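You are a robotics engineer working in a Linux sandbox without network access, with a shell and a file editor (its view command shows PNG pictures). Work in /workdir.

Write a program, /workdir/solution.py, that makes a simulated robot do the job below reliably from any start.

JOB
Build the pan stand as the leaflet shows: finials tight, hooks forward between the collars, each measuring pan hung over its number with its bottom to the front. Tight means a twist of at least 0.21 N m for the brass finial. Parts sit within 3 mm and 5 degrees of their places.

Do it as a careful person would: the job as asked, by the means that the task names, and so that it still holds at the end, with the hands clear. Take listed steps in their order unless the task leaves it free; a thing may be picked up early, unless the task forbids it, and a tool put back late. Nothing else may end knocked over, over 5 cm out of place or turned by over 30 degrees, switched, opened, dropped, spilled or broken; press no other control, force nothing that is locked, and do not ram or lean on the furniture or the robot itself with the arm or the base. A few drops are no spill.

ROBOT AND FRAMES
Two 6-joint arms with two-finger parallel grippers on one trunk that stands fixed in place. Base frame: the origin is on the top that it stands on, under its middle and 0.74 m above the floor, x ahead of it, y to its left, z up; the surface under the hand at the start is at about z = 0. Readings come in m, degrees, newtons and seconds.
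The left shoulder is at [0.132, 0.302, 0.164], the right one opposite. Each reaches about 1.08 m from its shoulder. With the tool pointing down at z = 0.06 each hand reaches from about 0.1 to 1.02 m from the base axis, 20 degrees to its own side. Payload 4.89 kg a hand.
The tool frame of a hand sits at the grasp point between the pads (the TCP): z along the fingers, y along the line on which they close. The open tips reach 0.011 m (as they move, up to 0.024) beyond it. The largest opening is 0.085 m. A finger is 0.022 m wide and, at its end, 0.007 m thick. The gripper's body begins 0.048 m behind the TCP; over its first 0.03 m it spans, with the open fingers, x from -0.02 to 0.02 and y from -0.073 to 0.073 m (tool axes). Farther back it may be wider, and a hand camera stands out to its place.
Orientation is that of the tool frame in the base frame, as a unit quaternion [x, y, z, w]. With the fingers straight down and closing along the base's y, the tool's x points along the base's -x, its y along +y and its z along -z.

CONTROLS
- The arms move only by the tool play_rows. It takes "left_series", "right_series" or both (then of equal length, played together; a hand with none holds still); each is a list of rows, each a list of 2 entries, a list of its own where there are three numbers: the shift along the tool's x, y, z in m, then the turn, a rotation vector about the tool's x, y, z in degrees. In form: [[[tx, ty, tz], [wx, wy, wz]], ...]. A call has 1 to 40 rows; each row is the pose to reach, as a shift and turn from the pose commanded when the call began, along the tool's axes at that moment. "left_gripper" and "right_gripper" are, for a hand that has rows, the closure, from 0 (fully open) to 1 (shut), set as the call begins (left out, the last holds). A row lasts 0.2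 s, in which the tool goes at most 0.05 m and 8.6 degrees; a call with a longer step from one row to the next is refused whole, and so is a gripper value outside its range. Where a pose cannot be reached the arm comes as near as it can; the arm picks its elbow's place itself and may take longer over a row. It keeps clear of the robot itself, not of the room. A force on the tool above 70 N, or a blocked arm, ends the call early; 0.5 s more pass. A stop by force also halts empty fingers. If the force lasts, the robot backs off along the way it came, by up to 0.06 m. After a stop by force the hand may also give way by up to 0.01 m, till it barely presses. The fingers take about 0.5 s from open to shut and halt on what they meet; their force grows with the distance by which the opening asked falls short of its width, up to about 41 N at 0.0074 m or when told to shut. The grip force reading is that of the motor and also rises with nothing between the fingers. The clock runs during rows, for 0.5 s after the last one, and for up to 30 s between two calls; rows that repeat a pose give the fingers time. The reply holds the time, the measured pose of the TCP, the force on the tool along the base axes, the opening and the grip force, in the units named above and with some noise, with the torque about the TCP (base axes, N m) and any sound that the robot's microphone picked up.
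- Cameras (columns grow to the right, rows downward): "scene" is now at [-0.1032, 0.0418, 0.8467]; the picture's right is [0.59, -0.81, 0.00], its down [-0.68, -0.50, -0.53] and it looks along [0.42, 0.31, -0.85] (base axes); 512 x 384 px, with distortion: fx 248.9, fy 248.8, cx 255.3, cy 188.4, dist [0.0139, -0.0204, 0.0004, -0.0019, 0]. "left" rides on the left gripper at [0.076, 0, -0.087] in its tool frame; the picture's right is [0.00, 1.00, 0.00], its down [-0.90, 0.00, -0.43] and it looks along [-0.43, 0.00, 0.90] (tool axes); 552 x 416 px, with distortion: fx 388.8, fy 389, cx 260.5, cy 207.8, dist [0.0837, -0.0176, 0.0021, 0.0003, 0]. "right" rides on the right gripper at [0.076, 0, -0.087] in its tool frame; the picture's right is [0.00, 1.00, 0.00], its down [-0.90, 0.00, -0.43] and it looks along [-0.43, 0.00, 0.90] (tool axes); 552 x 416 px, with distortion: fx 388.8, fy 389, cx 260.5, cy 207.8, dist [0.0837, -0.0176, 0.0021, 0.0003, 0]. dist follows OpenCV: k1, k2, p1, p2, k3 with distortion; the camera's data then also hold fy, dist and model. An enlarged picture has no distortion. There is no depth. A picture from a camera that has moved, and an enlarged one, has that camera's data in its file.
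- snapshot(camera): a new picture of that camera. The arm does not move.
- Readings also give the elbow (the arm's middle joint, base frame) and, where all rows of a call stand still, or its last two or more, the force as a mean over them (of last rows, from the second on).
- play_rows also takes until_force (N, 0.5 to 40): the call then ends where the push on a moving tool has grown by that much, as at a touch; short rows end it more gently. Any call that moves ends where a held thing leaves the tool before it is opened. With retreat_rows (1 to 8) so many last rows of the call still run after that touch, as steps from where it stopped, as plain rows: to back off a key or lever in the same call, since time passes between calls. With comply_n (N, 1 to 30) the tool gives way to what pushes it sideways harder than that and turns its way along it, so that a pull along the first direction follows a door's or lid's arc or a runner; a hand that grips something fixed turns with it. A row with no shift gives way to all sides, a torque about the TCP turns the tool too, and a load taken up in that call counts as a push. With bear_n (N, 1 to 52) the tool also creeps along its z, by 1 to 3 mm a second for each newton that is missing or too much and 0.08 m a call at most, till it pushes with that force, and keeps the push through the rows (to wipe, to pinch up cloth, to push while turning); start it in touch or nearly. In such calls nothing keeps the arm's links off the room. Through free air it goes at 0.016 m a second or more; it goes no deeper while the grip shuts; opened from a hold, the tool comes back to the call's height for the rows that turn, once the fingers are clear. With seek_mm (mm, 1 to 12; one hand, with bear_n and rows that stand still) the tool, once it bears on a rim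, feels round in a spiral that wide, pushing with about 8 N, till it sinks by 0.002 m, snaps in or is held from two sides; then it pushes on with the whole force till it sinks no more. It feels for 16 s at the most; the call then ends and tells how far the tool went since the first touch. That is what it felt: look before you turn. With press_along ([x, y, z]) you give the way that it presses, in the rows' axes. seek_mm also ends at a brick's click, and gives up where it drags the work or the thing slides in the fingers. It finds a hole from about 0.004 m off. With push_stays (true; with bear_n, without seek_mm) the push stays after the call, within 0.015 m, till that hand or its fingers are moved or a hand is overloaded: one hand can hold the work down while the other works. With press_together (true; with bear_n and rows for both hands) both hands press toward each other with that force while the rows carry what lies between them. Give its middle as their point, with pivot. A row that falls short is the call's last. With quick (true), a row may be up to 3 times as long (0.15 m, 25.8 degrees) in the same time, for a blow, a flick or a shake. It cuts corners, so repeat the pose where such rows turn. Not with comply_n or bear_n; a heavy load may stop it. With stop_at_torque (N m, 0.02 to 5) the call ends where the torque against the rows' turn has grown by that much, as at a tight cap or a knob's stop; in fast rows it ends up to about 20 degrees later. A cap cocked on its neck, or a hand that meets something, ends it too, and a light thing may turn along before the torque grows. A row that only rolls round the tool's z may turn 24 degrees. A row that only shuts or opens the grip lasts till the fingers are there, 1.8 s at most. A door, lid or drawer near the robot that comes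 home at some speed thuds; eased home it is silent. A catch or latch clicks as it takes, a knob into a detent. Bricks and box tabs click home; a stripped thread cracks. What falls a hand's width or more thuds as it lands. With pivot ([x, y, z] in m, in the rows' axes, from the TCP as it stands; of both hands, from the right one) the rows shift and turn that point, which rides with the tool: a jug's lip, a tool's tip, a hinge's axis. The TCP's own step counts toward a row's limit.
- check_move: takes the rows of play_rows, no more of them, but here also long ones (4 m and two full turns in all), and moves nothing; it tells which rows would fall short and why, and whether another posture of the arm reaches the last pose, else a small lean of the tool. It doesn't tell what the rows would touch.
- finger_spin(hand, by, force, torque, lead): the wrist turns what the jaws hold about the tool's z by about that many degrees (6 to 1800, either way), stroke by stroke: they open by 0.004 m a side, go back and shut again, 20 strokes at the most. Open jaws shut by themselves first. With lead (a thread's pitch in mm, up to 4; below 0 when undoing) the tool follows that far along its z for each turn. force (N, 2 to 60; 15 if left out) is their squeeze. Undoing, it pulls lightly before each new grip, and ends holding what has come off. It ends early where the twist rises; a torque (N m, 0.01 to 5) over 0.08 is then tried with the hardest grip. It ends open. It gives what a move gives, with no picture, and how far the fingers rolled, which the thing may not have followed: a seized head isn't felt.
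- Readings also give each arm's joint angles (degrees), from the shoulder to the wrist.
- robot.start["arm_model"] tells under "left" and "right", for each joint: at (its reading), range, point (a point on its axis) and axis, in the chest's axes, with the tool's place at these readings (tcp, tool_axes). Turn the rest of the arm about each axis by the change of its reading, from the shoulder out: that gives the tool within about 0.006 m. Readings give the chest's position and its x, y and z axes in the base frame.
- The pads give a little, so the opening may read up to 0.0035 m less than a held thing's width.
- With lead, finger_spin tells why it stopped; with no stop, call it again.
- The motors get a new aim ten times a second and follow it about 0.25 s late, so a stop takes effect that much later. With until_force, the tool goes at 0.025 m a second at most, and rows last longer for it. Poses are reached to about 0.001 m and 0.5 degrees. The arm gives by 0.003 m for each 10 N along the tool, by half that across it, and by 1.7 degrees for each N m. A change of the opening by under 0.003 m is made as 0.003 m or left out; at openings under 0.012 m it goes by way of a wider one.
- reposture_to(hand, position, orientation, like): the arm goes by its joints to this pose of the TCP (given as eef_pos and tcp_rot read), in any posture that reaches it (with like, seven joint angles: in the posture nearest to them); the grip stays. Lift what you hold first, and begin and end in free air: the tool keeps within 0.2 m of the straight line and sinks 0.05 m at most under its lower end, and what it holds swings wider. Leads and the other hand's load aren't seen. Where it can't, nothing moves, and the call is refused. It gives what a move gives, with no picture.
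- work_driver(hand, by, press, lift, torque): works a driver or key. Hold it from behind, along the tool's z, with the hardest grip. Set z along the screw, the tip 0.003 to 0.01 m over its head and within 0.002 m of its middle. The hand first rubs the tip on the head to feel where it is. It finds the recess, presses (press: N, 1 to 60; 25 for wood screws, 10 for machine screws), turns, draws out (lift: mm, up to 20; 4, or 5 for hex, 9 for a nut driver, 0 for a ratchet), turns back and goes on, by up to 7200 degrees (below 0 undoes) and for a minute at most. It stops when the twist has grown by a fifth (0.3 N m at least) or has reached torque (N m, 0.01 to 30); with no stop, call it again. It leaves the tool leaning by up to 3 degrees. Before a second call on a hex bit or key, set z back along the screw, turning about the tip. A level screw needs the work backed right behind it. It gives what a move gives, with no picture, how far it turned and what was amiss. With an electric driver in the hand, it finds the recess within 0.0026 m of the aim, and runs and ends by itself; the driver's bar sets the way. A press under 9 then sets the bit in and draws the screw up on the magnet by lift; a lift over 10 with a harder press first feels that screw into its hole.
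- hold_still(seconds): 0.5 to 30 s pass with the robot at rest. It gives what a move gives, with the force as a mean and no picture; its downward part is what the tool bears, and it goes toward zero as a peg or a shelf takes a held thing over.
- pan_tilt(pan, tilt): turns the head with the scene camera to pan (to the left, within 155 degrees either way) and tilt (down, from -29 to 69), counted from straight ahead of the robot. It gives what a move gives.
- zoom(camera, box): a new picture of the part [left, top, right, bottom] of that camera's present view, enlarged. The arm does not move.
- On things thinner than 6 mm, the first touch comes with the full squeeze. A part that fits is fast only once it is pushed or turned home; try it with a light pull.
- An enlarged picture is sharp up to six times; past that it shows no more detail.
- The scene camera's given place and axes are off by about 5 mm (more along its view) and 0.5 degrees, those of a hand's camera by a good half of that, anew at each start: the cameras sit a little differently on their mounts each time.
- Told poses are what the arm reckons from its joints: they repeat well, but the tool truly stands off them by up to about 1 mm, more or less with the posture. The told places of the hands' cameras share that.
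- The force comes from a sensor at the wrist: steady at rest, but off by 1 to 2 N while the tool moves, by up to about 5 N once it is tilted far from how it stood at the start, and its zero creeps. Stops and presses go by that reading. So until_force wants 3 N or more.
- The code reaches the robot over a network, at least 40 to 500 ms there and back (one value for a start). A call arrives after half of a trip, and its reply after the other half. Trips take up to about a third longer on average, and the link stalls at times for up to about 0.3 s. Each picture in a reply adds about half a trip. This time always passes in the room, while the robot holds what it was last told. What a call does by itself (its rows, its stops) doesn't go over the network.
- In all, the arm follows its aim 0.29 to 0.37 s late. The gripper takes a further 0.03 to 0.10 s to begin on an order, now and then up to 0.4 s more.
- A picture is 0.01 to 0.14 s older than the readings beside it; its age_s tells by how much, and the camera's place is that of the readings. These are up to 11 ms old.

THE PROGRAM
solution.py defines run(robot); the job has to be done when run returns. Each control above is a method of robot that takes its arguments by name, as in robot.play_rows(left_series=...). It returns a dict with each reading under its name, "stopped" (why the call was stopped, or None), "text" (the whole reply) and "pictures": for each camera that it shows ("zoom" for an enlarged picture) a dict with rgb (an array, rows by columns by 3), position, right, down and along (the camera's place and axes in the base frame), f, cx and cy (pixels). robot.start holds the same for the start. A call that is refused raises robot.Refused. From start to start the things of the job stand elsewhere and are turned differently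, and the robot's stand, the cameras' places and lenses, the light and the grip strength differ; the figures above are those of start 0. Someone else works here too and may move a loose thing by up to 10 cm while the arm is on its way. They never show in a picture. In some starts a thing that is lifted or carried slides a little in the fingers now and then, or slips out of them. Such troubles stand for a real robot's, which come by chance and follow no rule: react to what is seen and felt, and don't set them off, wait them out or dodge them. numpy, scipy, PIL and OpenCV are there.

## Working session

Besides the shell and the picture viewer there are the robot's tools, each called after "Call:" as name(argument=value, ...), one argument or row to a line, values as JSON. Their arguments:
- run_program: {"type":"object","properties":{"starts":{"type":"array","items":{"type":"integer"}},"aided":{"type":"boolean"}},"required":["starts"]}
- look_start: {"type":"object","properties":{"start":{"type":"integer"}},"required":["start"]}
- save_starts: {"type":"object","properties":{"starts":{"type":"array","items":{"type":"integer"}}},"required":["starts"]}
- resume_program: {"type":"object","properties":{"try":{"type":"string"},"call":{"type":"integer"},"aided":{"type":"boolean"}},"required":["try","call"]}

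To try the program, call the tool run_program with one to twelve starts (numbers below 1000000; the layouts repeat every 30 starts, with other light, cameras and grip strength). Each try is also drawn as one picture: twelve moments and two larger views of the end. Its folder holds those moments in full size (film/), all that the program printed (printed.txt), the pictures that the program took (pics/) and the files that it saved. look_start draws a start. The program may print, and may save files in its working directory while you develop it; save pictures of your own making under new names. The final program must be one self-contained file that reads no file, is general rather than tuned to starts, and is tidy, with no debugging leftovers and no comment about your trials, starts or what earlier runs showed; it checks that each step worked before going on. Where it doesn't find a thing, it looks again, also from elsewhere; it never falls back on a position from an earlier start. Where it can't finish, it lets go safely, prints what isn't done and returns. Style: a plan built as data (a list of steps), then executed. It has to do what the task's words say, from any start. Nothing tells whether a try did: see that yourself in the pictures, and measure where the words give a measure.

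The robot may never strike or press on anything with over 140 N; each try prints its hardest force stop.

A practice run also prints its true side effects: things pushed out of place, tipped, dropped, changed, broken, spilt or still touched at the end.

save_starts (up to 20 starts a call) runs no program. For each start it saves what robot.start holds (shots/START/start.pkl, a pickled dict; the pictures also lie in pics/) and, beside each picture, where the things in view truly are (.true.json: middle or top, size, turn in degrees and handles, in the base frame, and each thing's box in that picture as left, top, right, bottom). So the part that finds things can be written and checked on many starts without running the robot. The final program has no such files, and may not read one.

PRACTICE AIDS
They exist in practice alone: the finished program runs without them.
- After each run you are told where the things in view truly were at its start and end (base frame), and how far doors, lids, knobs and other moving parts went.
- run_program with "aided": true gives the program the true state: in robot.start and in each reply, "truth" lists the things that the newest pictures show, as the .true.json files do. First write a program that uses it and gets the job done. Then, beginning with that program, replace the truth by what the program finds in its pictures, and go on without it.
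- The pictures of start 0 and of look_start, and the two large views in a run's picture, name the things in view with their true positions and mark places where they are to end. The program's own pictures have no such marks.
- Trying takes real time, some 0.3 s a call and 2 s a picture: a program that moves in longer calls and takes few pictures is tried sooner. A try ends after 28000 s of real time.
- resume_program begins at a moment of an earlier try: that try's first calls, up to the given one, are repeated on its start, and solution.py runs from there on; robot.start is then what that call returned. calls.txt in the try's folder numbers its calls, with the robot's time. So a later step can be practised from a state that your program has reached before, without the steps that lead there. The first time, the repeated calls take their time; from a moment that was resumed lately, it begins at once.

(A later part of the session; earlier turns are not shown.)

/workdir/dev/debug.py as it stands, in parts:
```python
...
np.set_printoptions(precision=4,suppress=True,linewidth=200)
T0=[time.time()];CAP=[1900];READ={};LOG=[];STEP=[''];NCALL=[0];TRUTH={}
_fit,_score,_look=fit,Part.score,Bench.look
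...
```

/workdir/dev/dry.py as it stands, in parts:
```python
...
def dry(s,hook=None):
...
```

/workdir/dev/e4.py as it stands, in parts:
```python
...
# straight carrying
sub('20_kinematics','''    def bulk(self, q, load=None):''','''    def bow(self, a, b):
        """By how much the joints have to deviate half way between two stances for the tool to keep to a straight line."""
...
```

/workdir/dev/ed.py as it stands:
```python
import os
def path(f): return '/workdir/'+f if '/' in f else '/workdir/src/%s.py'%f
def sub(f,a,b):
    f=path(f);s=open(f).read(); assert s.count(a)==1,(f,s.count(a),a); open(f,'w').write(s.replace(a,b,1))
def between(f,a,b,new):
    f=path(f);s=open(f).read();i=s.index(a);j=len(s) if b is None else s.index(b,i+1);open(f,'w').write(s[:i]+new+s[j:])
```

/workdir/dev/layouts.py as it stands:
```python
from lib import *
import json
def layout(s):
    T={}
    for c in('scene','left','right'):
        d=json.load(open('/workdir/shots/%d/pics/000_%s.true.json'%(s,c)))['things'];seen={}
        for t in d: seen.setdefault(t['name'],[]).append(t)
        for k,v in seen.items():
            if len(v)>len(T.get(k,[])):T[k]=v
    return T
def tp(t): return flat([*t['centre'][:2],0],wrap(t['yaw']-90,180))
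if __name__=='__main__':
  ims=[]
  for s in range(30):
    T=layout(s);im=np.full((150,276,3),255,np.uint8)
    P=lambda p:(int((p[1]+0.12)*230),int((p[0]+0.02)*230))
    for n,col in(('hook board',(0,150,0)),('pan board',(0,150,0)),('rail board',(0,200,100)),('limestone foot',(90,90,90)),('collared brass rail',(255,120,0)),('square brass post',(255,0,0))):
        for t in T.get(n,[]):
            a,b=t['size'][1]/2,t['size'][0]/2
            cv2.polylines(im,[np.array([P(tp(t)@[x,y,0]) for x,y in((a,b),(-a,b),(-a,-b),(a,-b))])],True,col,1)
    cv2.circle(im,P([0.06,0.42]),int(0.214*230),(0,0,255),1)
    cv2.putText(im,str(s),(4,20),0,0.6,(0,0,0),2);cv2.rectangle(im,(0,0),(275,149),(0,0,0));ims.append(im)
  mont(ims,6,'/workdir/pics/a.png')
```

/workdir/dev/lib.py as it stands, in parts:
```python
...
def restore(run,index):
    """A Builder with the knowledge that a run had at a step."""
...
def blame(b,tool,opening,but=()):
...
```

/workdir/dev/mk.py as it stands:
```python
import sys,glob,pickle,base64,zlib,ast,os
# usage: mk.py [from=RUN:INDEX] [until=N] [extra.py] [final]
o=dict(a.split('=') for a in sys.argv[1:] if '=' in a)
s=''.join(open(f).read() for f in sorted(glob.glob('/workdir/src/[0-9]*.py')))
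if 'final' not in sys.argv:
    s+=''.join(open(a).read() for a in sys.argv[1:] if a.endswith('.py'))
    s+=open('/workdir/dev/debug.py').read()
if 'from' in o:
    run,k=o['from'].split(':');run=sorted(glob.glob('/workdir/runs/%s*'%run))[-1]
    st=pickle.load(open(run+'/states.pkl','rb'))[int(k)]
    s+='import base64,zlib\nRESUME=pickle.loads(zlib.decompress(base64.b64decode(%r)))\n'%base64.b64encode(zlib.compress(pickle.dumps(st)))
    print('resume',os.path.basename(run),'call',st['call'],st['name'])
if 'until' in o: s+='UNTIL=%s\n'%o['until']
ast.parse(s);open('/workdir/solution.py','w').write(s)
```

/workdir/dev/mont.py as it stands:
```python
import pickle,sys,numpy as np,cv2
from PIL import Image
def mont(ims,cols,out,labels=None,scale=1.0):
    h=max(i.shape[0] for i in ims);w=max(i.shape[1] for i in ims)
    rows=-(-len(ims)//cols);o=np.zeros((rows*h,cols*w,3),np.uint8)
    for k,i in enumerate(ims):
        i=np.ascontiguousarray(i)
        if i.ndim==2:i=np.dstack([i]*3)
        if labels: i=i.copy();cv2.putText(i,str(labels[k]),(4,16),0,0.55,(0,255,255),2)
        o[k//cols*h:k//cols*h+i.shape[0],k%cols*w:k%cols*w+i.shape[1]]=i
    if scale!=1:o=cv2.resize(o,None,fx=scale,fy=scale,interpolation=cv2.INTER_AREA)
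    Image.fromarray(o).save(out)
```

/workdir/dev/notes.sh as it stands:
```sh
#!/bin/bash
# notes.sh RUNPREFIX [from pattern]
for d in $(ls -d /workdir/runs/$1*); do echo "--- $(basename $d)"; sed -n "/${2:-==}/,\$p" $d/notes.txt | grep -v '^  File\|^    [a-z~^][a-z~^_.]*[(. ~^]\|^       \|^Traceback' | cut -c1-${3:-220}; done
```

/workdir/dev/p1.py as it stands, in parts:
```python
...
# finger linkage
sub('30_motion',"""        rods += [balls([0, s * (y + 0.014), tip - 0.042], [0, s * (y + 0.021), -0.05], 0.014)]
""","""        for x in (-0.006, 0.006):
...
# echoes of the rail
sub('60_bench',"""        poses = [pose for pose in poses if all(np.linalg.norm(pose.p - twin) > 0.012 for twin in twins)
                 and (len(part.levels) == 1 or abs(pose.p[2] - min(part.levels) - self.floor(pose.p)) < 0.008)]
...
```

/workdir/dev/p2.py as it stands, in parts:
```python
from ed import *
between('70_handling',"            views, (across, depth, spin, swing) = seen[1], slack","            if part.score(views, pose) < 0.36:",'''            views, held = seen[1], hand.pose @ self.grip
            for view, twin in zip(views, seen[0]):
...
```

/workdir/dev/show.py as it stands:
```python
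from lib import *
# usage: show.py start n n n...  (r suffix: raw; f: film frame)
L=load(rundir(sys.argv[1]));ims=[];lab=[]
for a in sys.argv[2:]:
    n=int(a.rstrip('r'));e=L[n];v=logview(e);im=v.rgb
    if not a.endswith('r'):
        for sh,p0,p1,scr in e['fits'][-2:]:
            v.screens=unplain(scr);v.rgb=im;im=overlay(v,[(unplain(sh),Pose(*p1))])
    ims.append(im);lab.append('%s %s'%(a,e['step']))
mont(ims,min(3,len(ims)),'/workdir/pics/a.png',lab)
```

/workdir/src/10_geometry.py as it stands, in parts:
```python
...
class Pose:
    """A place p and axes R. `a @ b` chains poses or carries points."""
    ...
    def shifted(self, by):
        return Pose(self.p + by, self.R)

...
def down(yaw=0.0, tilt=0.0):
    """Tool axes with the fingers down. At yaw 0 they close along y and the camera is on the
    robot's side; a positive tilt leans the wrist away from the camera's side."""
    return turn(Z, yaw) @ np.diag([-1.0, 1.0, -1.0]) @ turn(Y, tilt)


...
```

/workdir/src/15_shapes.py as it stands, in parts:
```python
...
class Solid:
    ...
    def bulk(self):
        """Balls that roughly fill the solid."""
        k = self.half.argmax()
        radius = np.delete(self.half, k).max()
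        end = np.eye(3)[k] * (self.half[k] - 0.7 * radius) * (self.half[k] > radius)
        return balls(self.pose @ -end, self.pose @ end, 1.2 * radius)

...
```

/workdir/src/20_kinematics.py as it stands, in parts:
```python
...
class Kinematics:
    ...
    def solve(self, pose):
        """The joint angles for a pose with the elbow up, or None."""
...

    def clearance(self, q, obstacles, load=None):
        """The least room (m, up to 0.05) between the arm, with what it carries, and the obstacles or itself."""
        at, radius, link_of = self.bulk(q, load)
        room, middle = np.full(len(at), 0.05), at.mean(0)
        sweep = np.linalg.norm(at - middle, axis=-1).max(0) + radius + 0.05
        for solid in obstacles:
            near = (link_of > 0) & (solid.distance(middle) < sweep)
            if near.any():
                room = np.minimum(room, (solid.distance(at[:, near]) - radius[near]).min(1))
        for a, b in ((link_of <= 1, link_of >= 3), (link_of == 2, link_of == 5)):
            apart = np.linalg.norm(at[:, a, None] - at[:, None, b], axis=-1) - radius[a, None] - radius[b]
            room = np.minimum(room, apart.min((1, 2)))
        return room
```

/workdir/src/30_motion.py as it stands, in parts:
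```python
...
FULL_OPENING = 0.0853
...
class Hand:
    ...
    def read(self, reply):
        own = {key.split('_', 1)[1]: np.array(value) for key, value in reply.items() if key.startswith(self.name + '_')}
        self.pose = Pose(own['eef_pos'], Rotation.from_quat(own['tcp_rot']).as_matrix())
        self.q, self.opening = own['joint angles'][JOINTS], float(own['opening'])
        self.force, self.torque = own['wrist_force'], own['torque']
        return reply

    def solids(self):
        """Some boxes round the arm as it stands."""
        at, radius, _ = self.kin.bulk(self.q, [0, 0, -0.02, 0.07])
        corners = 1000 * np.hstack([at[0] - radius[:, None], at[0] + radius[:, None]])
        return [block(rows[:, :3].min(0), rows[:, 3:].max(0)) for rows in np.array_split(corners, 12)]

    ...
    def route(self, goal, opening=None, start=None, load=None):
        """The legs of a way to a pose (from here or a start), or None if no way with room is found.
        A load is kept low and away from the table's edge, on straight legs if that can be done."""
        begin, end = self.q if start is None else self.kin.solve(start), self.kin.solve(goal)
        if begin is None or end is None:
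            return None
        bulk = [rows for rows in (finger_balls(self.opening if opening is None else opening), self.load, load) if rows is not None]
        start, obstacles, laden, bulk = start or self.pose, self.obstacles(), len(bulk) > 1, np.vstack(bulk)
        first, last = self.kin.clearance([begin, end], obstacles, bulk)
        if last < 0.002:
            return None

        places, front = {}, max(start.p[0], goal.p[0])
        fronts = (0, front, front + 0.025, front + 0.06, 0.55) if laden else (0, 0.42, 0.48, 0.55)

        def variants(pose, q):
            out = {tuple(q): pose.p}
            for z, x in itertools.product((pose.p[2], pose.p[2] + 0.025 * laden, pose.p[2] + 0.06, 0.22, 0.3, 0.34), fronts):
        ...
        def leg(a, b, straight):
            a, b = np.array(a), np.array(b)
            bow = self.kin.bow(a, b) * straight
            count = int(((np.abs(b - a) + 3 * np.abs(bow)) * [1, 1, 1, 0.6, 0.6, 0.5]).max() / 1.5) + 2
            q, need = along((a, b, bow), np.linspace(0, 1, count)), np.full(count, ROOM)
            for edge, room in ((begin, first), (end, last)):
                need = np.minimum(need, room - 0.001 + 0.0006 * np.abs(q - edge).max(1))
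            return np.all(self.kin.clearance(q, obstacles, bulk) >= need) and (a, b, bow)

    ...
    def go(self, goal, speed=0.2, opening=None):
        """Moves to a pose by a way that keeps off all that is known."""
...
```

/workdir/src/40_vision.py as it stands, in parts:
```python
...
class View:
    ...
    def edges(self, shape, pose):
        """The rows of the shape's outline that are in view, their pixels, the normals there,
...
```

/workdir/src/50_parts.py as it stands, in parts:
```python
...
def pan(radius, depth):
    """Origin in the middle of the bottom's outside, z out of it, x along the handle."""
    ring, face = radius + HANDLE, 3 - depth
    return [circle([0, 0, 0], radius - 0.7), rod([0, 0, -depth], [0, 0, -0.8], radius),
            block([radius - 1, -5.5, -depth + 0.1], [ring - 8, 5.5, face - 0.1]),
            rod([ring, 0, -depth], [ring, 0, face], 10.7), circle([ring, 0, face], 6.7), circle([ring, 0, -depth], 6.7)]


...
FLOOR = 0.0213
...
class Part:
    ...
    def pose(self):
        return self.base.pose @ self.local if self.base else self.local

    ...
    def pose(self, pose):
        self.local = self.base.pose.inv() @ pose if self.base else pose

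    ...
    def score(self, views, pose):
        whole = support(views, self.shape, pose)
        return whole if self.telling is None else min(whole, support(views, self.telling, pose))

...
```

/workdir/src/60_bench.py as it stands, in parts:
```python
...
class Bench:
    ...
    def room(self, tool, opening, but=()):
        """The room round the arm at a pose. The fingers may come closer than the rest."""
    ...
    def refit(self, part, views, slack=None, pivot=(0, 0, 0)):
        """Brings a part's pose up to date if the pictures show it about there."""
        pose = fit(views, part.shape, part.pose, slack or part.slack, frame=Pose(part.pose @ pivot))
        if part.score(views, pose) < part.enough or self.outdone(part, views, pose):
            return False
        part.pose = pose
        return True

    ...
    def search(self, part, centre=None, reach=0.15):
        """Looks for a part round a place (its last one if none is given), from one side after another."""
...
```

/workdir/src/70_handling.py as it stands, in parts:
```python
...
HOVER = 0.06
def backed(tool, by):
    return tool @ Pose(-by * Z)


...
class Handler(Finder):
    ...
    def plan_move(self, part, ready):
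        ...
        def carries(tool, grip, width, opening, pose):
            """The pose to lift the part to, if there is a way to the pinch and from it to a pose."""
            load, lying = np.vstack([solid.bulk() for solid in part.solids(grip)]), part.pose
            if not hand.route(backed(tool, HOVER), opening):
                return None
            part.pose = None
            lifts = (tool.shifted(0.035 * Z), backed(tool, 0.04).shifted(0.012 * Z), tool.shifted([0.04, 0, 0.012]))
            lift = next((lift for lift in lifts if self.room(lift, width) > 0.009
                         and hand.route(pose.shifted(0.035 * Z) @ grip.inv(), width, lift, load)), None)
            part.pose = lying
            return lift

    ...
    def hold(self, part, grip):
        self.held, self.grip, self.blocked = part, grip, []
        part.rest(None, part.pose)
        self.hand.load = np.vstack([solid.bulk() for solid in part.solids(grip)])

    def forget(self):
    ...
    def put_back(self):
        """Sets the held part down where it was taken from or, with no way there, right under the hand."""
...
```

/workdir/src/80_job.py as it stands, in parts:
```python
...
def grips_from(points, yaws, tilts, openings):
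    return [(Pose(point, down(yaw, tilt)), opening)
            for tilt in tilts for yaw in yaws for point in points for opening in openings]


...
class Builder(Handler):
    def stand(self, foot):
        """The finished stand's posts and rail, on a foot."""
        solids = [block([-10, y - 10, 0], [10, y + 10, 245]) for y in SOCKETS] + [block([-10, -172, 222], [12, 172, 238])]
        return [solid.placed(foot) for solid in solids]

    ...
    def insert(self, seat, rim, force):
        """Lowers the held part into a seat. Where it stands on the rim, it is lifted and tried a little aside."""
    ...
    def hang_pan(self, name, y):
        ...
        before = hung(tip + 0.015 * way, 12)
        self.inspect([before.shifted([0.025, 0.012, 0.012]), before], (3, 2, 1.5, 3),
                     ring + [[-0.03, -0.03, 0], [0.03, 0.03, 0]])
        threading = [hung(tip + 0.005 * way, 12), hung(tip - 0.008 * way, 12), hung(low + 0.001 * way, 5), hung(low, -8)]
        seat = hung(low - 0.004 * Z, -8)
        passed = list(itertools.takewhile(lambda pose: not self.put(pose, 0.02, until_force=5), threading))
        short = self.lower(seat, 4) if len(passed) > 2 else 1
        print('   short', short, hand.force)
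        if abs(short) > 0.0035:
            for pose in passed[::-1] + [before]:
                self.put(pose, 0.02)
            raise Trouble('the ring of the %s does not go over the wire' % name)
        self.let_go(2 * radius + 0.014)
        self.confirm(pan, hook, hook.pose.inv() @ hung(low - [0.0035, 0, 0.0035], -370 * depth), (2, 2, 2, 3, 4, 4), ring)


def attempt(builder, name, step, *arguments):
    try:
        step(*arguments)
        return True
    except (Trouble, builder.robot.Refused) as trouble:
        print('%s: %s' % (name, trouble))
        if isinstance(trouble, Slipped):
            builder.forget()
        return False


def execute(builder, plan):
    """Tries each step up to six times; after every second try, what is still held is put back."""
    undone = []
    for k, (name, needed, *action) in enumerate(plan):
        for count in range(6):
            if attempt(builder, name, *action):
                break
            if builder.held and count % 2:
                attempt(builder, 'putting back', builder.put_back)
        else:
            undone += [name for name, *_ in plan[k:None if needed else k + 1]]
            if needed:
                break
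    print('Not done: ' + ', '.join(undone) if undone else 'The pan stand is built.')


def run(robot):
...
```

```bash
cd /workdir/dev; ./notes.sh 040_start173 "== 24" 200 | head -90; ./notes.sh 040_start164 "== 24" 200 | head -24;  ./notes.sh 040_start170 "== 26" 200 | head -24
```

```text
--- 040_start173
== 24 25 ml pan #618 t=1702
   refit rail [179, 180] 0.42  [2.5 0.1 0. ] mm [-0.37  0.    0.  ] deg
   refit hook 4 [179, 180] 0.48  [-0.  -1.3  0. ] mm [-0.68  0.58  1.12] deg
   seen [   0.4 -108.9    7.8] mm [-0.96  0.77  1.16] deg
   refit 25 ml pan [181] 0.50  [0.3 0.3 0. ] mm [0.66 0.   0.  ] deg
   refit 25 ml pan [182] 0.48  [ 0.  -0.5  0. ] mm [0.04 0.   0.  ] deg
   refit 25 ml pan [181, 182] 0.49  [0.  0.2 0. ] mm [-0.04  0.    0.  ] deg
   width 0.0399
   inspect 186 [0.49 0.37 0.03 0.49] [-0.7  0.6 -0.4] mm [0.67 0.96 0.44] deg
   #643 play_rows | stopped in row 3 (left hand): touch
   short 0.004053722261850828 [ 1.6 -3.  -2.7]
25 ml pan: the ring of the 25 ml pan does not go over the wire
== 24 25 ml pan #648 t=1765
   width 0.0399
   inspect 190 [0.5  0.38 0.03 0.5 ] [ 0.3 -0.2  0. ] mm [0.01 1.28 0.77] deg
   #659 play_rows | stopped in row 3 (left hand): touch
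   short 0.003203152370685927 [ 1.9 -2.7 -2.4]
   refit 25 ml pan [191] 0.62  [2.  0.5 0.9] mm [-0.6   1.53  1.18] deg
== 25 40 ml pan #662 t=1785
   refit rail [192, 193] 0.40  [-0.9 -0.5  0. ] mm [0.14 0.   0.  ] deg
   refit hook 3 [192, 193] 0.42  [ 0.  -1.  -0.1] mm [ 0.82 -0.44  0.03] deg
   seen [  0.4 -35.8   7.6] mm [-0.11 -0.76 -1.2 ] deg
   refit 40 ml pan [194] 0.49  [ 0.2 -0.1  0. ] mm [0.58 0.   0.  ] deg
   refit 40 ml pan [195] 0.51  [-0.2  0.1  0. ] mm [0.05 0.   0.  ] deg
   refit 40 ml pan [194, 195] 0.50  [ 0.1 -0.1  0. ] mm [0.04 0.   0.  ] deg
   width 0.046
   inspect 199 [0.49 0.17 0.02 0.49] [ 1.4 -0.3 -0. ] mm [0.06 0.75 0.33] deg
   #685 play_rows | stopped in row 3 (left hand): touch
   short 0.003786972129920421 [ 1.3 -3.  -3. ]
40 ml pan: the ring of the 40 ml pan does not go over the wire
== 25 40 ml pan #690 t=1843
   width 0.046
   inspect 203 [0.47 0.38 0.02 0.47] [ 0.4 -0.2  0.1] mm [0.06 1.02 0.45] deg
   #701 play_rows | stopped in row 3 (left hand): touch
   short 0.004025396555140004 [ 1.  -2.9 -2. ]
40 ml pan: the ring of the 40 ml pan does not go over the wire
   #708 play_rows | stopped in row 18 (left hand): touch
== 25 40 ml pan #710 t=1888
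   refit rail [204, 205] 0.37  [0.8 0.4 0. ] mm [-0.11  0.    0.  ] deg
   refit hook 3 [204, 205] 0.41  [-0.  -0.4  0.1] mm [ 1.02 -0.62  0.47] deg
   seen [  0.4 -36.2   7.7] mm [ 0.92 -1.35 -0.74] deg
   refit 40 ml pan [206] 0.56  [ 0.2 -0.5  0. ] mm [-0.55 -0.    0.  ] deg
   refit 40 ml pan [207] 0.53  [ 0.1 -0.1  0. ] mm [ 0.23  0.   -0.  ] deg
   refit 40 ml pan [206, 207] 0.54  [-0.  0. -0.] mm [-0.06 -0.    0.  ] deg
   width 0.046
   inspect 211 [0.49 0.26 0.03 0.49] [0.2 0.4 0.7] mm [-0.08  0.43  0.01] deg
   #734 play_rows | stopped in row 3 (left hand): touch
   short 0.0037015697013657034 [ 1.3 -3.8 -3. ]
40 ml pan: the ring of the 40 ml pan does not go over the wire
== 25 40 ml pan #739 t=1948
   width 0.046
   inspect 215 [0.5  0.38 0.03 0.5 ] [ 0.7 -0.4  0.6] mm [-0.25  1.27  0.81] deg
   #750 play_rows | stopped in row 3 (left hand): touch
   short 0.0036312466431644985 [ 1.6 -3.3 -2.9]
40 ml pan: the ring of the 40 ml pan does not go over the wire
   #757 play_rows | stopped in row 17 (left hand): touch
== 25 40 ml pan #759 t=1993
   refit rail [216, 217] 0.40  [-0.4  0.1  0. ] mm [0.13 0.   0.  ] deg
   refit hook 3 [216, 217] 0.48  [-0.1 -0.4  0.4] mm [ 0.4  -3.43 -0.5 ] deg
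   seen [  0.3 -36.6   8.1] mm [ 1.37 -4.77 -1.25] deg
   refit 40 ml pan [218] 0.49  [-0.3 -0.2  0. ] mm [ 0.06  0.   -0.  ] deg
   refit 40 ml pan [219] 0.44  [-0.1 -0.1  0. ] mm [ 0.19  0.   -0.  ] deg
   refit 40 ml pan [218, 219] 0.46  [ 0.  0. -0.] mm [-0.06 -0.    0.  ] deg
   width 0.046
   inspect 223 [0.51 0.36 0.03 0.51] [ 0.9  0.  -0.1] mm [ 0.17  0.18 -0.04] deg
   #783 play_rows | stopped in row 3 (left hand): touch
   short 0.0034007786255912525 [ 1.7 -3.9 -2.1]
   refit 40 ml pan [224] 0.54  [ -3.2  -3.7 -11.4] mm [ 2.21 -5.09 -0.86] deg
== 26 60 ml pan #786 t=2046
   refit rail [225, 226] 0.40  [-0.2 -0.1  0. ] mm [-0.  0.  0.] deg
   refit hook 2 [225, 226] 0.47  [-0.5 -1.5  0.8] mm [0.21 0.31 0.21] deg
   seen [-0.5 36.4  9.1] mm [-0.97  0.46 -0.81] deg
   refit 60 ml pan [227] 0.50  [1.2 0.  0. ] mm [0.5 0.  0. ] deg
   refit 60 ml pan [228] 0.51  [-0.1 -0.2  0. ] mm [0.19 0.   0.  ] deg
   refit 60 ml pan [227, 228] 0.50  [0.  0.1 0. ] mm [-0.06  0.    0.  ] deg
   width 0.0521
   inspect 232 [0.46 0.33 0.04 0.46] [ 1.   0.1 -0.6] mm [0.19 0.67 0.02] deg
   #811 play_rows | stopped in row 4 (left hand): touch
   short 0.0018823144353416893 [ 2.2 -3.5 -2.6]
   refit 60 ml pan [233] 0.52  [ 1.6 -2.3  2.3] mm [0.84 2.23 1.27] deg
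== 27 80 ml pan #814 t=2100
   refit rail [234, 235] 0.45  [-0.3 -0.2  0. ] mm [0.36 0.   0.  ] deg
   refit hook 1 [234, 235] 0.44  [-0.4 -0.7  0.6] mm [ 1.31 -1.68 -0.23] deg
   seen [ -0.3 106.7   8.5] mm [ 1.42 -1.96  0.05] deg
   refit 80 ml pan [236] 0.52  [-0.4  0.3  0. ] mm [0.25 0.   0.  ] deg
   refit 80 ml pan [237] 0.55  [ 0.3 -0.1  0. ] mm [-0.02  0.    0.  ] deg
   refit 80 ml pan [236, 237] 0.52  [-0.1  0.   0. ] mm [0.01 0.   0.  ] deg
   TIME CAP
--- 040_start164
== 24 25 ml pan #430 t=1107
   refit rail [149, 150] 0.55  [1.2 0.1 0. ] mm [0.19 0.   0.  ] deg
   refit hook 4 [149, 150] 0.50  [ 0.1 -0.8  0. ] mm [-0.61  1.12 -1.  ] deg
   seen [   0.  -108.6    8.1] mm [-0.44  1.56 -0.81] deg
   refit 25 ml pan [151] 0.57  [0.1 0.5 0. ] mm [0.2 0.  0. ] deg
   refit 25 ml pan [152] 0.52  [-0.   0.1  0. ] mm [-0.  0.  0.] deg
   refit 25 ml pan [151, 152] 0.55  [ 0. -0.  0.] mm [0.01 0.   0.  ] deg
   width 0.0401
   inspect 156 [0.5  0.41 0.03 0.5 ] [0.  0.2 0.1] mm [0.42 1.47 0.36] deg
   #455 play_rows | stopped in row 3 (left hand): touch
   short 0.0036884098545097166 [-1.7  0.   0.1]
25 ml pan: the ring of the 25 ml pan does not go over the wire
== 24 25 ml pan #460 t=1169
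   width 0.0401
   inspect 160 [0.49 0.42 0.04 0.49] [ 0.3 -0.2  0.1] mm [0.05 0.91 0.48] deg
   #471 play_rows | stopped in row 4 (left hand): touch
   short 0.0031938913018762505 [-1.4  0.   0.6]
   refit 25 ml pan [161] 0.65  [3.3 0.3 5.4] mm [-1.13  3.69  0.91] deg
== 25 40 ml pan #474 t=1189
   refit rail [162, 163] 0.50  [0.5 0.  0. ] mm [-0.06  0.    0.  ] deg
   refit hook 3 [162, 163] 0.39  [ 0.  -1.4  0. ] mm [-0.73 -0.45 -0.4 ] deg
   seen [ -0.2 -37.5   7.4] mm [-0.5  -0.42 -0.06] deg
   refit 40 ml pan [164] 0.58  [-0.1  0.   0. ] mm [0.41 0.   0.  ] deg
--- 040_start170
== 26 60 ml pan #504 t=1299
   refit rail [178, 179] 0.47  [-0.6 -0.1  0. ] mm [-0.31  0.    0.  ] deg
   refit hook 2 [178, 179] 0.44  [ 0.4 -1.7 -0.1] mm [0.45 0.1  0.74] deg
   seen [ 0.6 34.7  7.7] mm [0.33 0.11 1.17] deg
   refit 60 ml pan [180] 0.54  [ 1.2 -0.9  0. ] mm [0.21 0.   0.  ] deg
   refit 60 ml pan [181] 0.48  [ 0.3 -0.1  0. ] mm [-0.01  0.    0.  ] deg
   refit 60 ml pan [180, 181] 0.52  [-0.2  0.1  0. ] mm [0.02 0.   0.  ] deg
   width 0.0512
   inspect 185 [0.5  0.24 0.06 0.5 ] [ 0.1 -0.4  0.7] mm [-0.09  0.42 -0.43] deg
   #527 play_rows | stopped in row 3 (left hand): touch
   short 0.0035710555529454846 [ 1.4 -2.9 -0.5]
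60 ml pan: the ring of the 60 ml pan does not go over the wire
== 26 60 ml pan #532 t=1361
   width 0.0512
   inspect 189 [0.5  0.27 0.06 0.5 ] [-0.1  0.  -0.1] mm [ 0.15 -0.05 -0.2 ] deg
   #543 play_rows | stopped in row 3 (left hand): touch
   short 0.0032361354779340823 [ 1.8 -3.1 -0.4]
   refit 60 ml pan [190] 0.61  [1.4 4.4 0.5] mm [-1.96  1.38 -1.2 ] deg
== 27 80 ml pan #546 t=1382
   refit rail [191, 192] 0.50  [-0.4  0.1  0. ] mm [-0.3  0.   0. ] deg
   refit hook 1 [191, 192] 0.51  [-0.3 -0.7  1. ] mm [ 1.51  0.76 -0.63] deg
   seen [  0.  108.1   9.3] mm [ 0.66  1.38 -1.35] deg
   move left 80 ml pan [488.  849.7  46.5] mm [179.95   0.     0.  ] deg tool [489.6 851.   43.6] mm [  39.95   11.   -180.  ] deg to [466.9 949.6  46.5] mm [180.   0.   0.] deg tool [468.5 950.9  43.
```

```bash
cd /workdir/runs; python3 - <<'E'
import glob,re,numpy as np
S=[]
for d in sorted(glob.glob('03[5-9]*')+glob.glob('040*')):
    try: t=open(d+'/notes.txt').read()
    except: continue
    for m in re.finditer(r'== \d+ (\d+) ml pan.*?(?=\n== |\Z)',t,re.S):
        b=m[0]
        if 'width' not in b: continue
        b=b[b.rindex('width'):]
        s=re.search(r'short (\S+) \[(.*?)\]',b)
        if s: S.append((d,int(m[1]),float(s[1])*1000,b.count('touch'),'does not go' in b))
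a=np.array([s[2] for s in S]);print(len(a));print(np.histogram(a,[-10,-4,-3,-2,-1,0,1,2,3,3.5,4,5,10,2000]))
for p in (25,40,60,80): print(p,np.round(np.percentile([s[2] for s in S if s[1]==p],[5,25,50,75,95]),1))
print([s for s in S if s[2]>4 or s[2]<-1 or s[3]>1])
E
cd ../dev; python3 show.py 040_start169 3 165 166 167 188 189 190 191 192 218
```

```text
161
(array([ 0,  0,  0,  0,  8, 33, 50, 42, 19,  7,  2,  0,  0]), array([-1.0e+01, -4.0e+00, -3.0e+00, -2.0e+00, -1.0e+00,  0.0e+00,
        1.0e+00,  2.0e+00,  3.0e+00,  3.5e+00,  4.0e+00,  5.0e+00,
        1.0e+01,  2.0e+03]))
25 [0.1 0.9 1.7 2.6 3.4]
40 [0.4 1.1 1.9 2.8 3.7]
60 [-0.3  1.7  2.   2.8  3.2]
80 [0.1 0.8 1.9 2.8 3.4]
[('040_start173', 25, 4.053722261850829, 1, True), ('040_start173', 40, 4.025396555140004, 2, True), ('040_start173', 40, 3.6312466431644985, 2, True)]
```

View /workdir/pics/a.png

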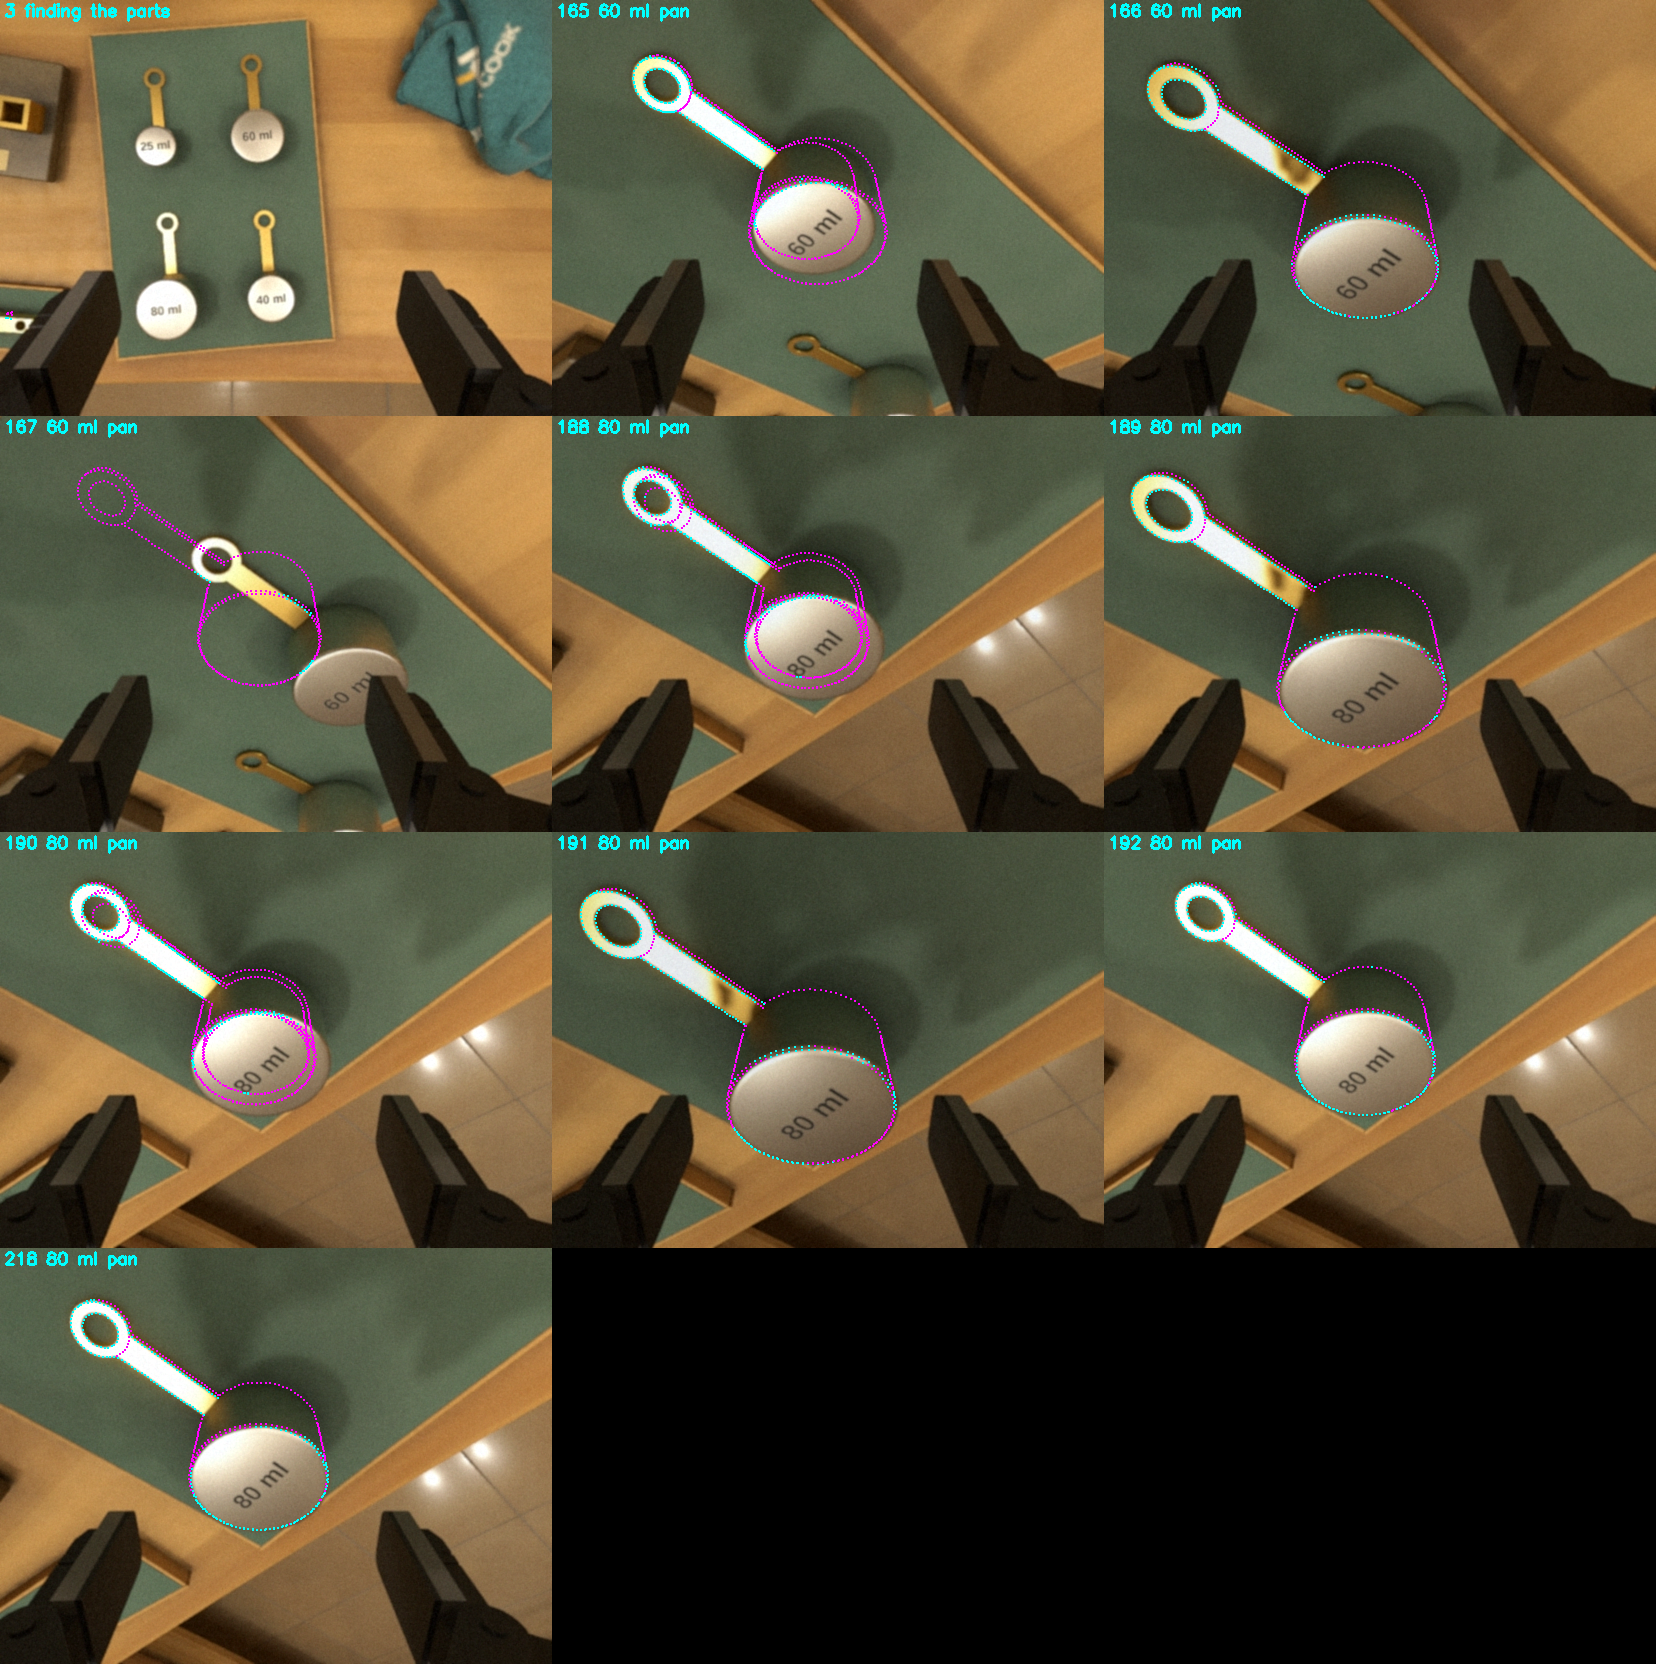

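```bash
cd /workdir/dev; cat > v94.py <<'E'
from lib import *
for k in (6,8):
    b=restore('040_start163',k);print('foot',b.foot.pose,'site',b.site,'wall',b.wall)
    for y in (-0.16,0.16):
        print(' socket',y,b.foot.pose@[0,y,0],b.site@[0,y,0])
        for g,o in grips_from([[0.002, y, 0.054]], [0], (30, 36, 24, 42), [0.05]):
            print('   ',blame(b,b.foot.pose@g,o,[b.foot]),'|',blame(b,backed(b.foot.pose@g,HOVER),o))
post=b.parts['post 1'];seat=b.foot.pose@Pose([0,-0.16,FLOOR])
for g,o in grips_from([[0, 0, 0.187]], [0], (25, 31, 19, 37), [0.04]):
    print(' | '.join(blame(b,t@g,o,[post]) for t in (post.pose,seat,seat.shifted(0.075*Z))))
for n in ('rail board','pan board','hook board'): print(n,b.parts[n].pose)
E
python3 v94.py; grep -h "site" ../runs/040*/notes.txt | grep foot | awk 'NR%2' | cut -c1-150; grep -c "refit foot" ../runs/040*/notes.txt
```

```text
foot [240.4 561.9   0. ] mm [-1.11  0.    0.  ] deg site [300.4 543.9   0. ] mm [5.89 0.   0.  ] deg wall -0.28199999999999986
 socket -0.16 [0.237 0.402 0.   ] [0.317 0.385 0.   ]
     | 
     | 
     | 
     | 
 socket 0.16 [0.244 0.722 0.   ] [0.284 0.703 0.   ]
    post 1 18, self 20 | post 1 14, self 22
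    self 11, fix0 11 | post 1 13, self 14
    post 1 22 | post 1 18
    self 3, fix0 3 | self 7, fix0 7
foot [279.7 542.7   0. ] mm [12.03  0.    0.  ] deg site [300.4 543.9   0. ] mm [5.89 0.   0.  ] deg wall -0.28199999999999986
 socket -0.16 [0.313 0.386 0.   ] [0.317 0.385 0.   ]
    f hook board 14, hook board 17 | 
    f hook board 12, hook board 13 | 
    f hook board 17, hook board 20 | 
    hook board 10, f hook board 12 | 
 socket 0.16 [0.246 0.699 0.   ] [0.284 0.703 0.   ]
    post 1 19, self 28 | post 1 15, self 30
    post 1 16, self 21 | post 1 13, self 24
    post 1 22 | post 1 18
    post 1 14, self 15 | post 1 12, self 19
 |  | 
 |  | 
 |  | 
 |  | 
rail board [451.  565.7   0. ] mm [-10.37   0.     0.  ] deg
pan board [325.5 900.    0. ] mm [0.1 0.  0. ] deg
hook board [355.5 226.8   0. ] mm [2.2 0.  0. ] deg
   foot [288.  513.8   0. ] mm [1.08 0.   0.  ] deg site [348.  525.8   0. ] mm [2.08 0.   0.  ] deg wall -0.23399999999999982 mount [-2.1 -1.7 -0.5] 
   foot [240.4 561.9   0. ] mm [-1.11  0.    0.  ] deg site [300.4 543.9   0. ] mm [5.89 0.   0.  ] deg wall -0.28199999999999986 mount [ 0.7  2.2 -3.
   foot [273.  463.1   0. ] mm [-4.58  0.    0.  ] deg site [363.  463.1   0. ] mm [-2.58  0.    0.  ] deg wall -0.23399999999999982 mount [-3.   1.4 
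   foot [266.5 521.6   0. ] mm [-0.39  0.    0.  ] deg site [341.5 527.6   0. ] mm [6.61 0.   0.  ] deg wall -0.23199999999999982 mount [-1.3 -0.1 -5.
   foot [246.9 567.9   0. ] mm [-0.2  0.   0. ] deg site [306.9 567.9   0. ] mm [2.8 0.  0. ] deg wall -0.28399999999999986 mount [-0.5 -0.5 -8.1] mm 
   foot [286.9 462.3   0. ] mm [4.41 0.   0.  ] deg site [346.9 462.3   0. ] mm [4.41 0.   0.  ] deg wall -0.23999999999999982 mount [ 0.7  3.9 -5.8] 
   foot [243.6 570.    0. ] mm [1.68 0.   0.  ] deg site [303.6 567.    0. ] mm [4.68 0.   0.  ] deg wall -0.27999999999999986 mount [-1.5  1.3 -5.2] 
   foot [288.4 413.6   0. ] mm [-8.24  0.    0.  ] deg site [363.4 410.6   0. ] mm [-3.24  0.    0.  ] deg wall -0.22999999999999982 mount [0.5 1.2 0.
   foot [300.7 564.3   0. ] mm [-6.2  0.   0. ] deg site [360.7 570.3   0. ] mm [-6.2  0.   0. ] deg wall -0.23599999999999982 mount [-0.1  1.8  6. ] 
   foot [291.9 408.8   0. ] mm [5.27 0.   0.  ] deg site [351.9 414.8   0. ] mm [3.27 0.   0.  ] deg wall -0.22999999999999982 mount [-1.4  2.8 -5.5] 
   foot [251.7 568.2   0. ] mm [-8.2  0.   0. ] deg site [311.7 571.2   0. ] mm [1.8 0.  0. ] deg wall -0.27599999999999986 mount [0.3 0.  1.2] mm [ 0
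   foot [278.7 405.8   0. ] mm [-2.25  0.    0.  ] deg site [353.7 411.8   0. ] mm [3.75 0.   0.  ] deg wall -0.22799999999999981 mount [-0.   1.7  1.
../runs/040_start162/notes.txt:8
../runs/040_start163/notes.txt:4
../runs/040_start164/notes.txt:8
../runs/040_start165/notes.txt:10
../runs/040_start166/notes.txt:8
../runs/040_start167/notes.txt:9
../runs/040_start168/notes.txt:10
../runs/040_start169/notes.txt:15
../runs/040_start170/notes.txt:9
../runs/040_start171/notes.txt:8
../runs/040_start172/notes.txt:8
../runs/040_start173/notes.txt:10
```

```bash
cd /workdir/dev; cat > v94.py <<'E'
from lib import *
b=restore('040_start163',8);h=b.hand
print(h.pose,h.q,h.kin.solve(h.pose),h.opening)
post=b.parts['post 1'];seat=b.foot.pose@Pose([0,-0.16,FLOOR])
print(post.pose)
for g,o in grips_from([[0, 0, 0.187]], [0], (25, 31, 19, 37), [0.04]):
    T=post.pose@g
    print([round(x*1000) for x in (b.room(T,o,[post]),b.room(backed(T,HOVER),o),b.room(seat@g,o,[post]),b.room(seat.shifted(0.075*Z)@g,o,[post]))],bool(h.route(backed(T,HOVER),o)),h.kin.solve(backed(T,HOVER)),blame(b,backed(T,HOVER),o))
print(blame(b,h.pose,0.04))
E
python3 v94.py
```

```text
[419.6 899.4 250.5] mm [179.78 -34.66 179.95] deg [-55.1  27.4  70.7  76.7 118.  -50. ] [-55.103  27.436  70.645  76.653 117.918 -49.958] 0.0852
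[253.7 272.9  12. ] mm [2.2 0.  0. ] deg
[35, 50, 50, 50] False [  1.45  -21.439 117.985  71.59   88.46    3.305] 
[37, 50, 50, 50] False [  1.161 -16.52  115.642  68.166  88.271   2.879] 
[34, 50, 50, 50] False [  1.811 -26.442 120.464  75.065  88.696   3.79 ] 
[39, 50, 50, 50] False [  0.928 -11.69  113.446  64.797  88.12    2.496] 
post 1 12, self 17
```

```bash
cd /workdir/dev; cat > p3.py <<'E'
from ed import *
sub('20_kinematics','''    def clearance(self, q, obstacles, load=None):
        """The least room (m, up to 0.05) between the arm, with what it carries, and the obstacles or itself."""
        at, radius, link_of = self.bulk(q, load)
''','''    def clearance(self, q, obstacles, load=None, grace=0.0):
        """The least room (m, up to 0.05) between the arm, with what it carries, and the obstacles or itself.
        The shoulder is given some grace."""
        at, radius, link_of = self.bulk(q, load)
        radius = radius - grace * (link_of == 1)
''')
sub('30_motion','''        first, last = self.kin.clearance([begin, end], obstacles, bulk)
''','''        # Swinging inward, the shoulder may pass closer than swinging out, so that it cannot get shut in.
        grace = 0.004 * (end[0] > begin[0])
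        first, last = self.kin.clearance([begin, end], obstacles, bulk, grace)
''')
sub('30_motion',"self.kin.clearance(q, obstacles, bulk) >= need","self.kin.clearance(q, obstacles, bulk, grace) >= need")
sub('70_handling',"""            load, lying = np.vstack([solid.bulk() for solid in part.solids(grip)]), part.pose
""","""            load = np.vstack([solid.bulk() for solid in part.solids(grip)])
""")
sub('70_handling',"            part.pose = None\n","            self.held = part\n")
sub('70_handling',"            part.pose = lying\n","            self.held = None\n")
sub('80_job',"        if abs(short) > 0.0035:\n            for pose in passed","        if not -0.003 < short < 0.0055:\n            for pose in passed")
sub('60_bench',"if part.score(views, pose) < part.enough or self.outdone","if part.score(views, pose) < part.enough * (0.68 if part.rivals else 1) or self.outdone")
sub('60_bench','''        """Brings a part's pose up to date if the pictures show it about there."""''','''        """Brings a part's pose up to date if the pictures show it about there. A pan's wall mirrors what
        it stands on and may show no edges."""''')
E
python3 p3.py; python3 v94.py; ps aux --sort=-%cpu | head -4 | cut -c1-150; python3 - <<'E'
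import cProfile,pstats,sys
sys.path.insert(0,'/workdir/dev')
from dry import *
cProfile.run('dry(16)','/tmp/prof');pstats.Stats('/tmp/prof').sort_stats('cumtime').print_stats(22)
E
```

```text
[419.6 899.4 250.5] mm [179.78 -34.66 179.95] deg [-55.1  27.4  70.7  76.7 118.  -50. ] [-55.103  27.436  70.645  76.653 117.918 -49.958] 0.0852
[253.7 272.9  12. ] mm [2.2 0.  0. ] deg
[35, 50, 50, 50] True [  1.45  -21.439 117.985  71.59   88.46    3.305] 
[37, 50, 50, 50] True [  1.161 -16.52  115.642  68.166  88.271   2.879] 
[34, 50, 50, 50] True [  1.811 -26.442 120.464  75.065  88.696   3.79 ] 
[39, 50, 50, 50] True [  0.928 -11.69  113.446  64.797  88.12    2.496] 
post 1 12, self 17
USER       PID %CPU %MEM    VSZ   RSS TTY      STAT START   TIME COMMAND
root      6419  0.4  0.0      0     0 ?        I    08:32   1:59 [kdamond.0]
root         1  0.4  0.3  67284 14528 ?        S<Ll 04:33   2:50 /process_api --firecracker-init --addr 0.0.0.0:2024 --max-ws-buffer-size 32768 --bloc
Sun Dec 27 15:25:24 2026    /tmp/prof

         20253174 function calls (19820591 primitive calls) in 52.871 seconds

   Ordered by: cumulative time
   List reduced from 491 to 22 due to restriction <22>

   ncalls  tottime  percall  cumtime  percall filename:lineno(function)
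        1    0.000    0.000   52.871   52.871 {built-in method builtins.exec}
        1    0.000    0.000   52.871   52.871 <string>:1(<module>)
        1    0.000    0.000   52.871   52.871 /workdir/dev/dry.py:80(dry)
        1    0.000    0.000   52.868   52.868 /workdir/src/80_job.py:385(run)
        1    0.001    0.001   52.804   52.804 /workdir/dev/dry.py:82(execute)
     3778    4.495    0.001   39.264    0.010 /workdir/src/20_kinematics.py:95(clearance)
      202    0.098    0.000   36.934    0.183 /workdir/src/30_motion.py:98(route)
15433/12525    0.019    0.000   34.045    0.003 {built-in method builtins.all}
     3570    0.017    0.000   33.612    0.009 /workdir/src/30_motion.py:144(<genexpr>)
     1440    0.173    0.000   33.594    0.023 /workdir/src/30_motion.py:132(leg)
       13    0.001    0.000   29.095    2.238 /workdir/src/70_handling.py:334(inspect)
       13    0.007    0.001   28.985    2.230 /workdir/src/70_handling.py:278(bring)
   473400    9.306    0.000   28.757    0.000 /workdir/src/15_shapes.py:77(distance)
        4    0.000    0.000   25.594    6.399 /workdir/src/80_job.py:291(set_hook)
       98    0.020    0.000   23.732    0.242 /workdir/src/30_motion.py:148(go)
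  1890271   23.117    0.000   23.117    0.000 {method 'reduce' of 'numpy.ufunc' objects}
       16    0.000    0.000   14.992    0.937 /workdir/dev/dry.py:67(reach)
       16    0.001    0.000   14.991    0.937 /workdir/src/70_handling.py:51(reach)
       13    0.000    0.000   14.953    1.150 /workdir/src/70_handling.py:78(take)
        2    0.000    0.000   13.224    6.612 /workdir/src/80_job.py:267(set_finial)
        2    0.000    0.000   13.181    6.591 /workdir/src/80_job.py:244(start_finial)
```

```bash
cd /workdir/dev; cat > p4.py <<'E'
from ed import *
sub('80_job','''

def attempt(builder''','''
    def withdraw(self):
        """Sets down what is still held and takes the open hand well away from the stand."""
        if self.held:
            self.put_back()
        here = self.hand.pose
        for x, z in ((0.58, 0.33), (0.58, 0.26), (0.5, 0.36)):
            away = Pose([x, here.p[1], z], down(0))
            if self.hand.route(away, FULL_OPENING):
                return self.hand.go(away, opening=FULL_OPENING)


def attempt(builder''')
sub('80_job',"""    print('Not done: '""","""    attempt(builder, 'withdrawing', builder.withdraw)
    print('Not done: '""")
sub('dev/debug.py',"CAP=[1900]","CAP=[2500]")
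E
python3 p4.py; python3 dry.py 13 2>&1 | cut -c1-200; python3 mk.py
```

```text
13 39s rows 3637 worst 12 80 ml pan move [60.  3.] 7 takes 16 ['Lfinial 2'] board [ 0.005 12.   ] edge {'post': 189, 'rail': 120, 'fini': 82, 'hook': 81, 'm': 144} high {'post': np.int64(168), 'rail':
```

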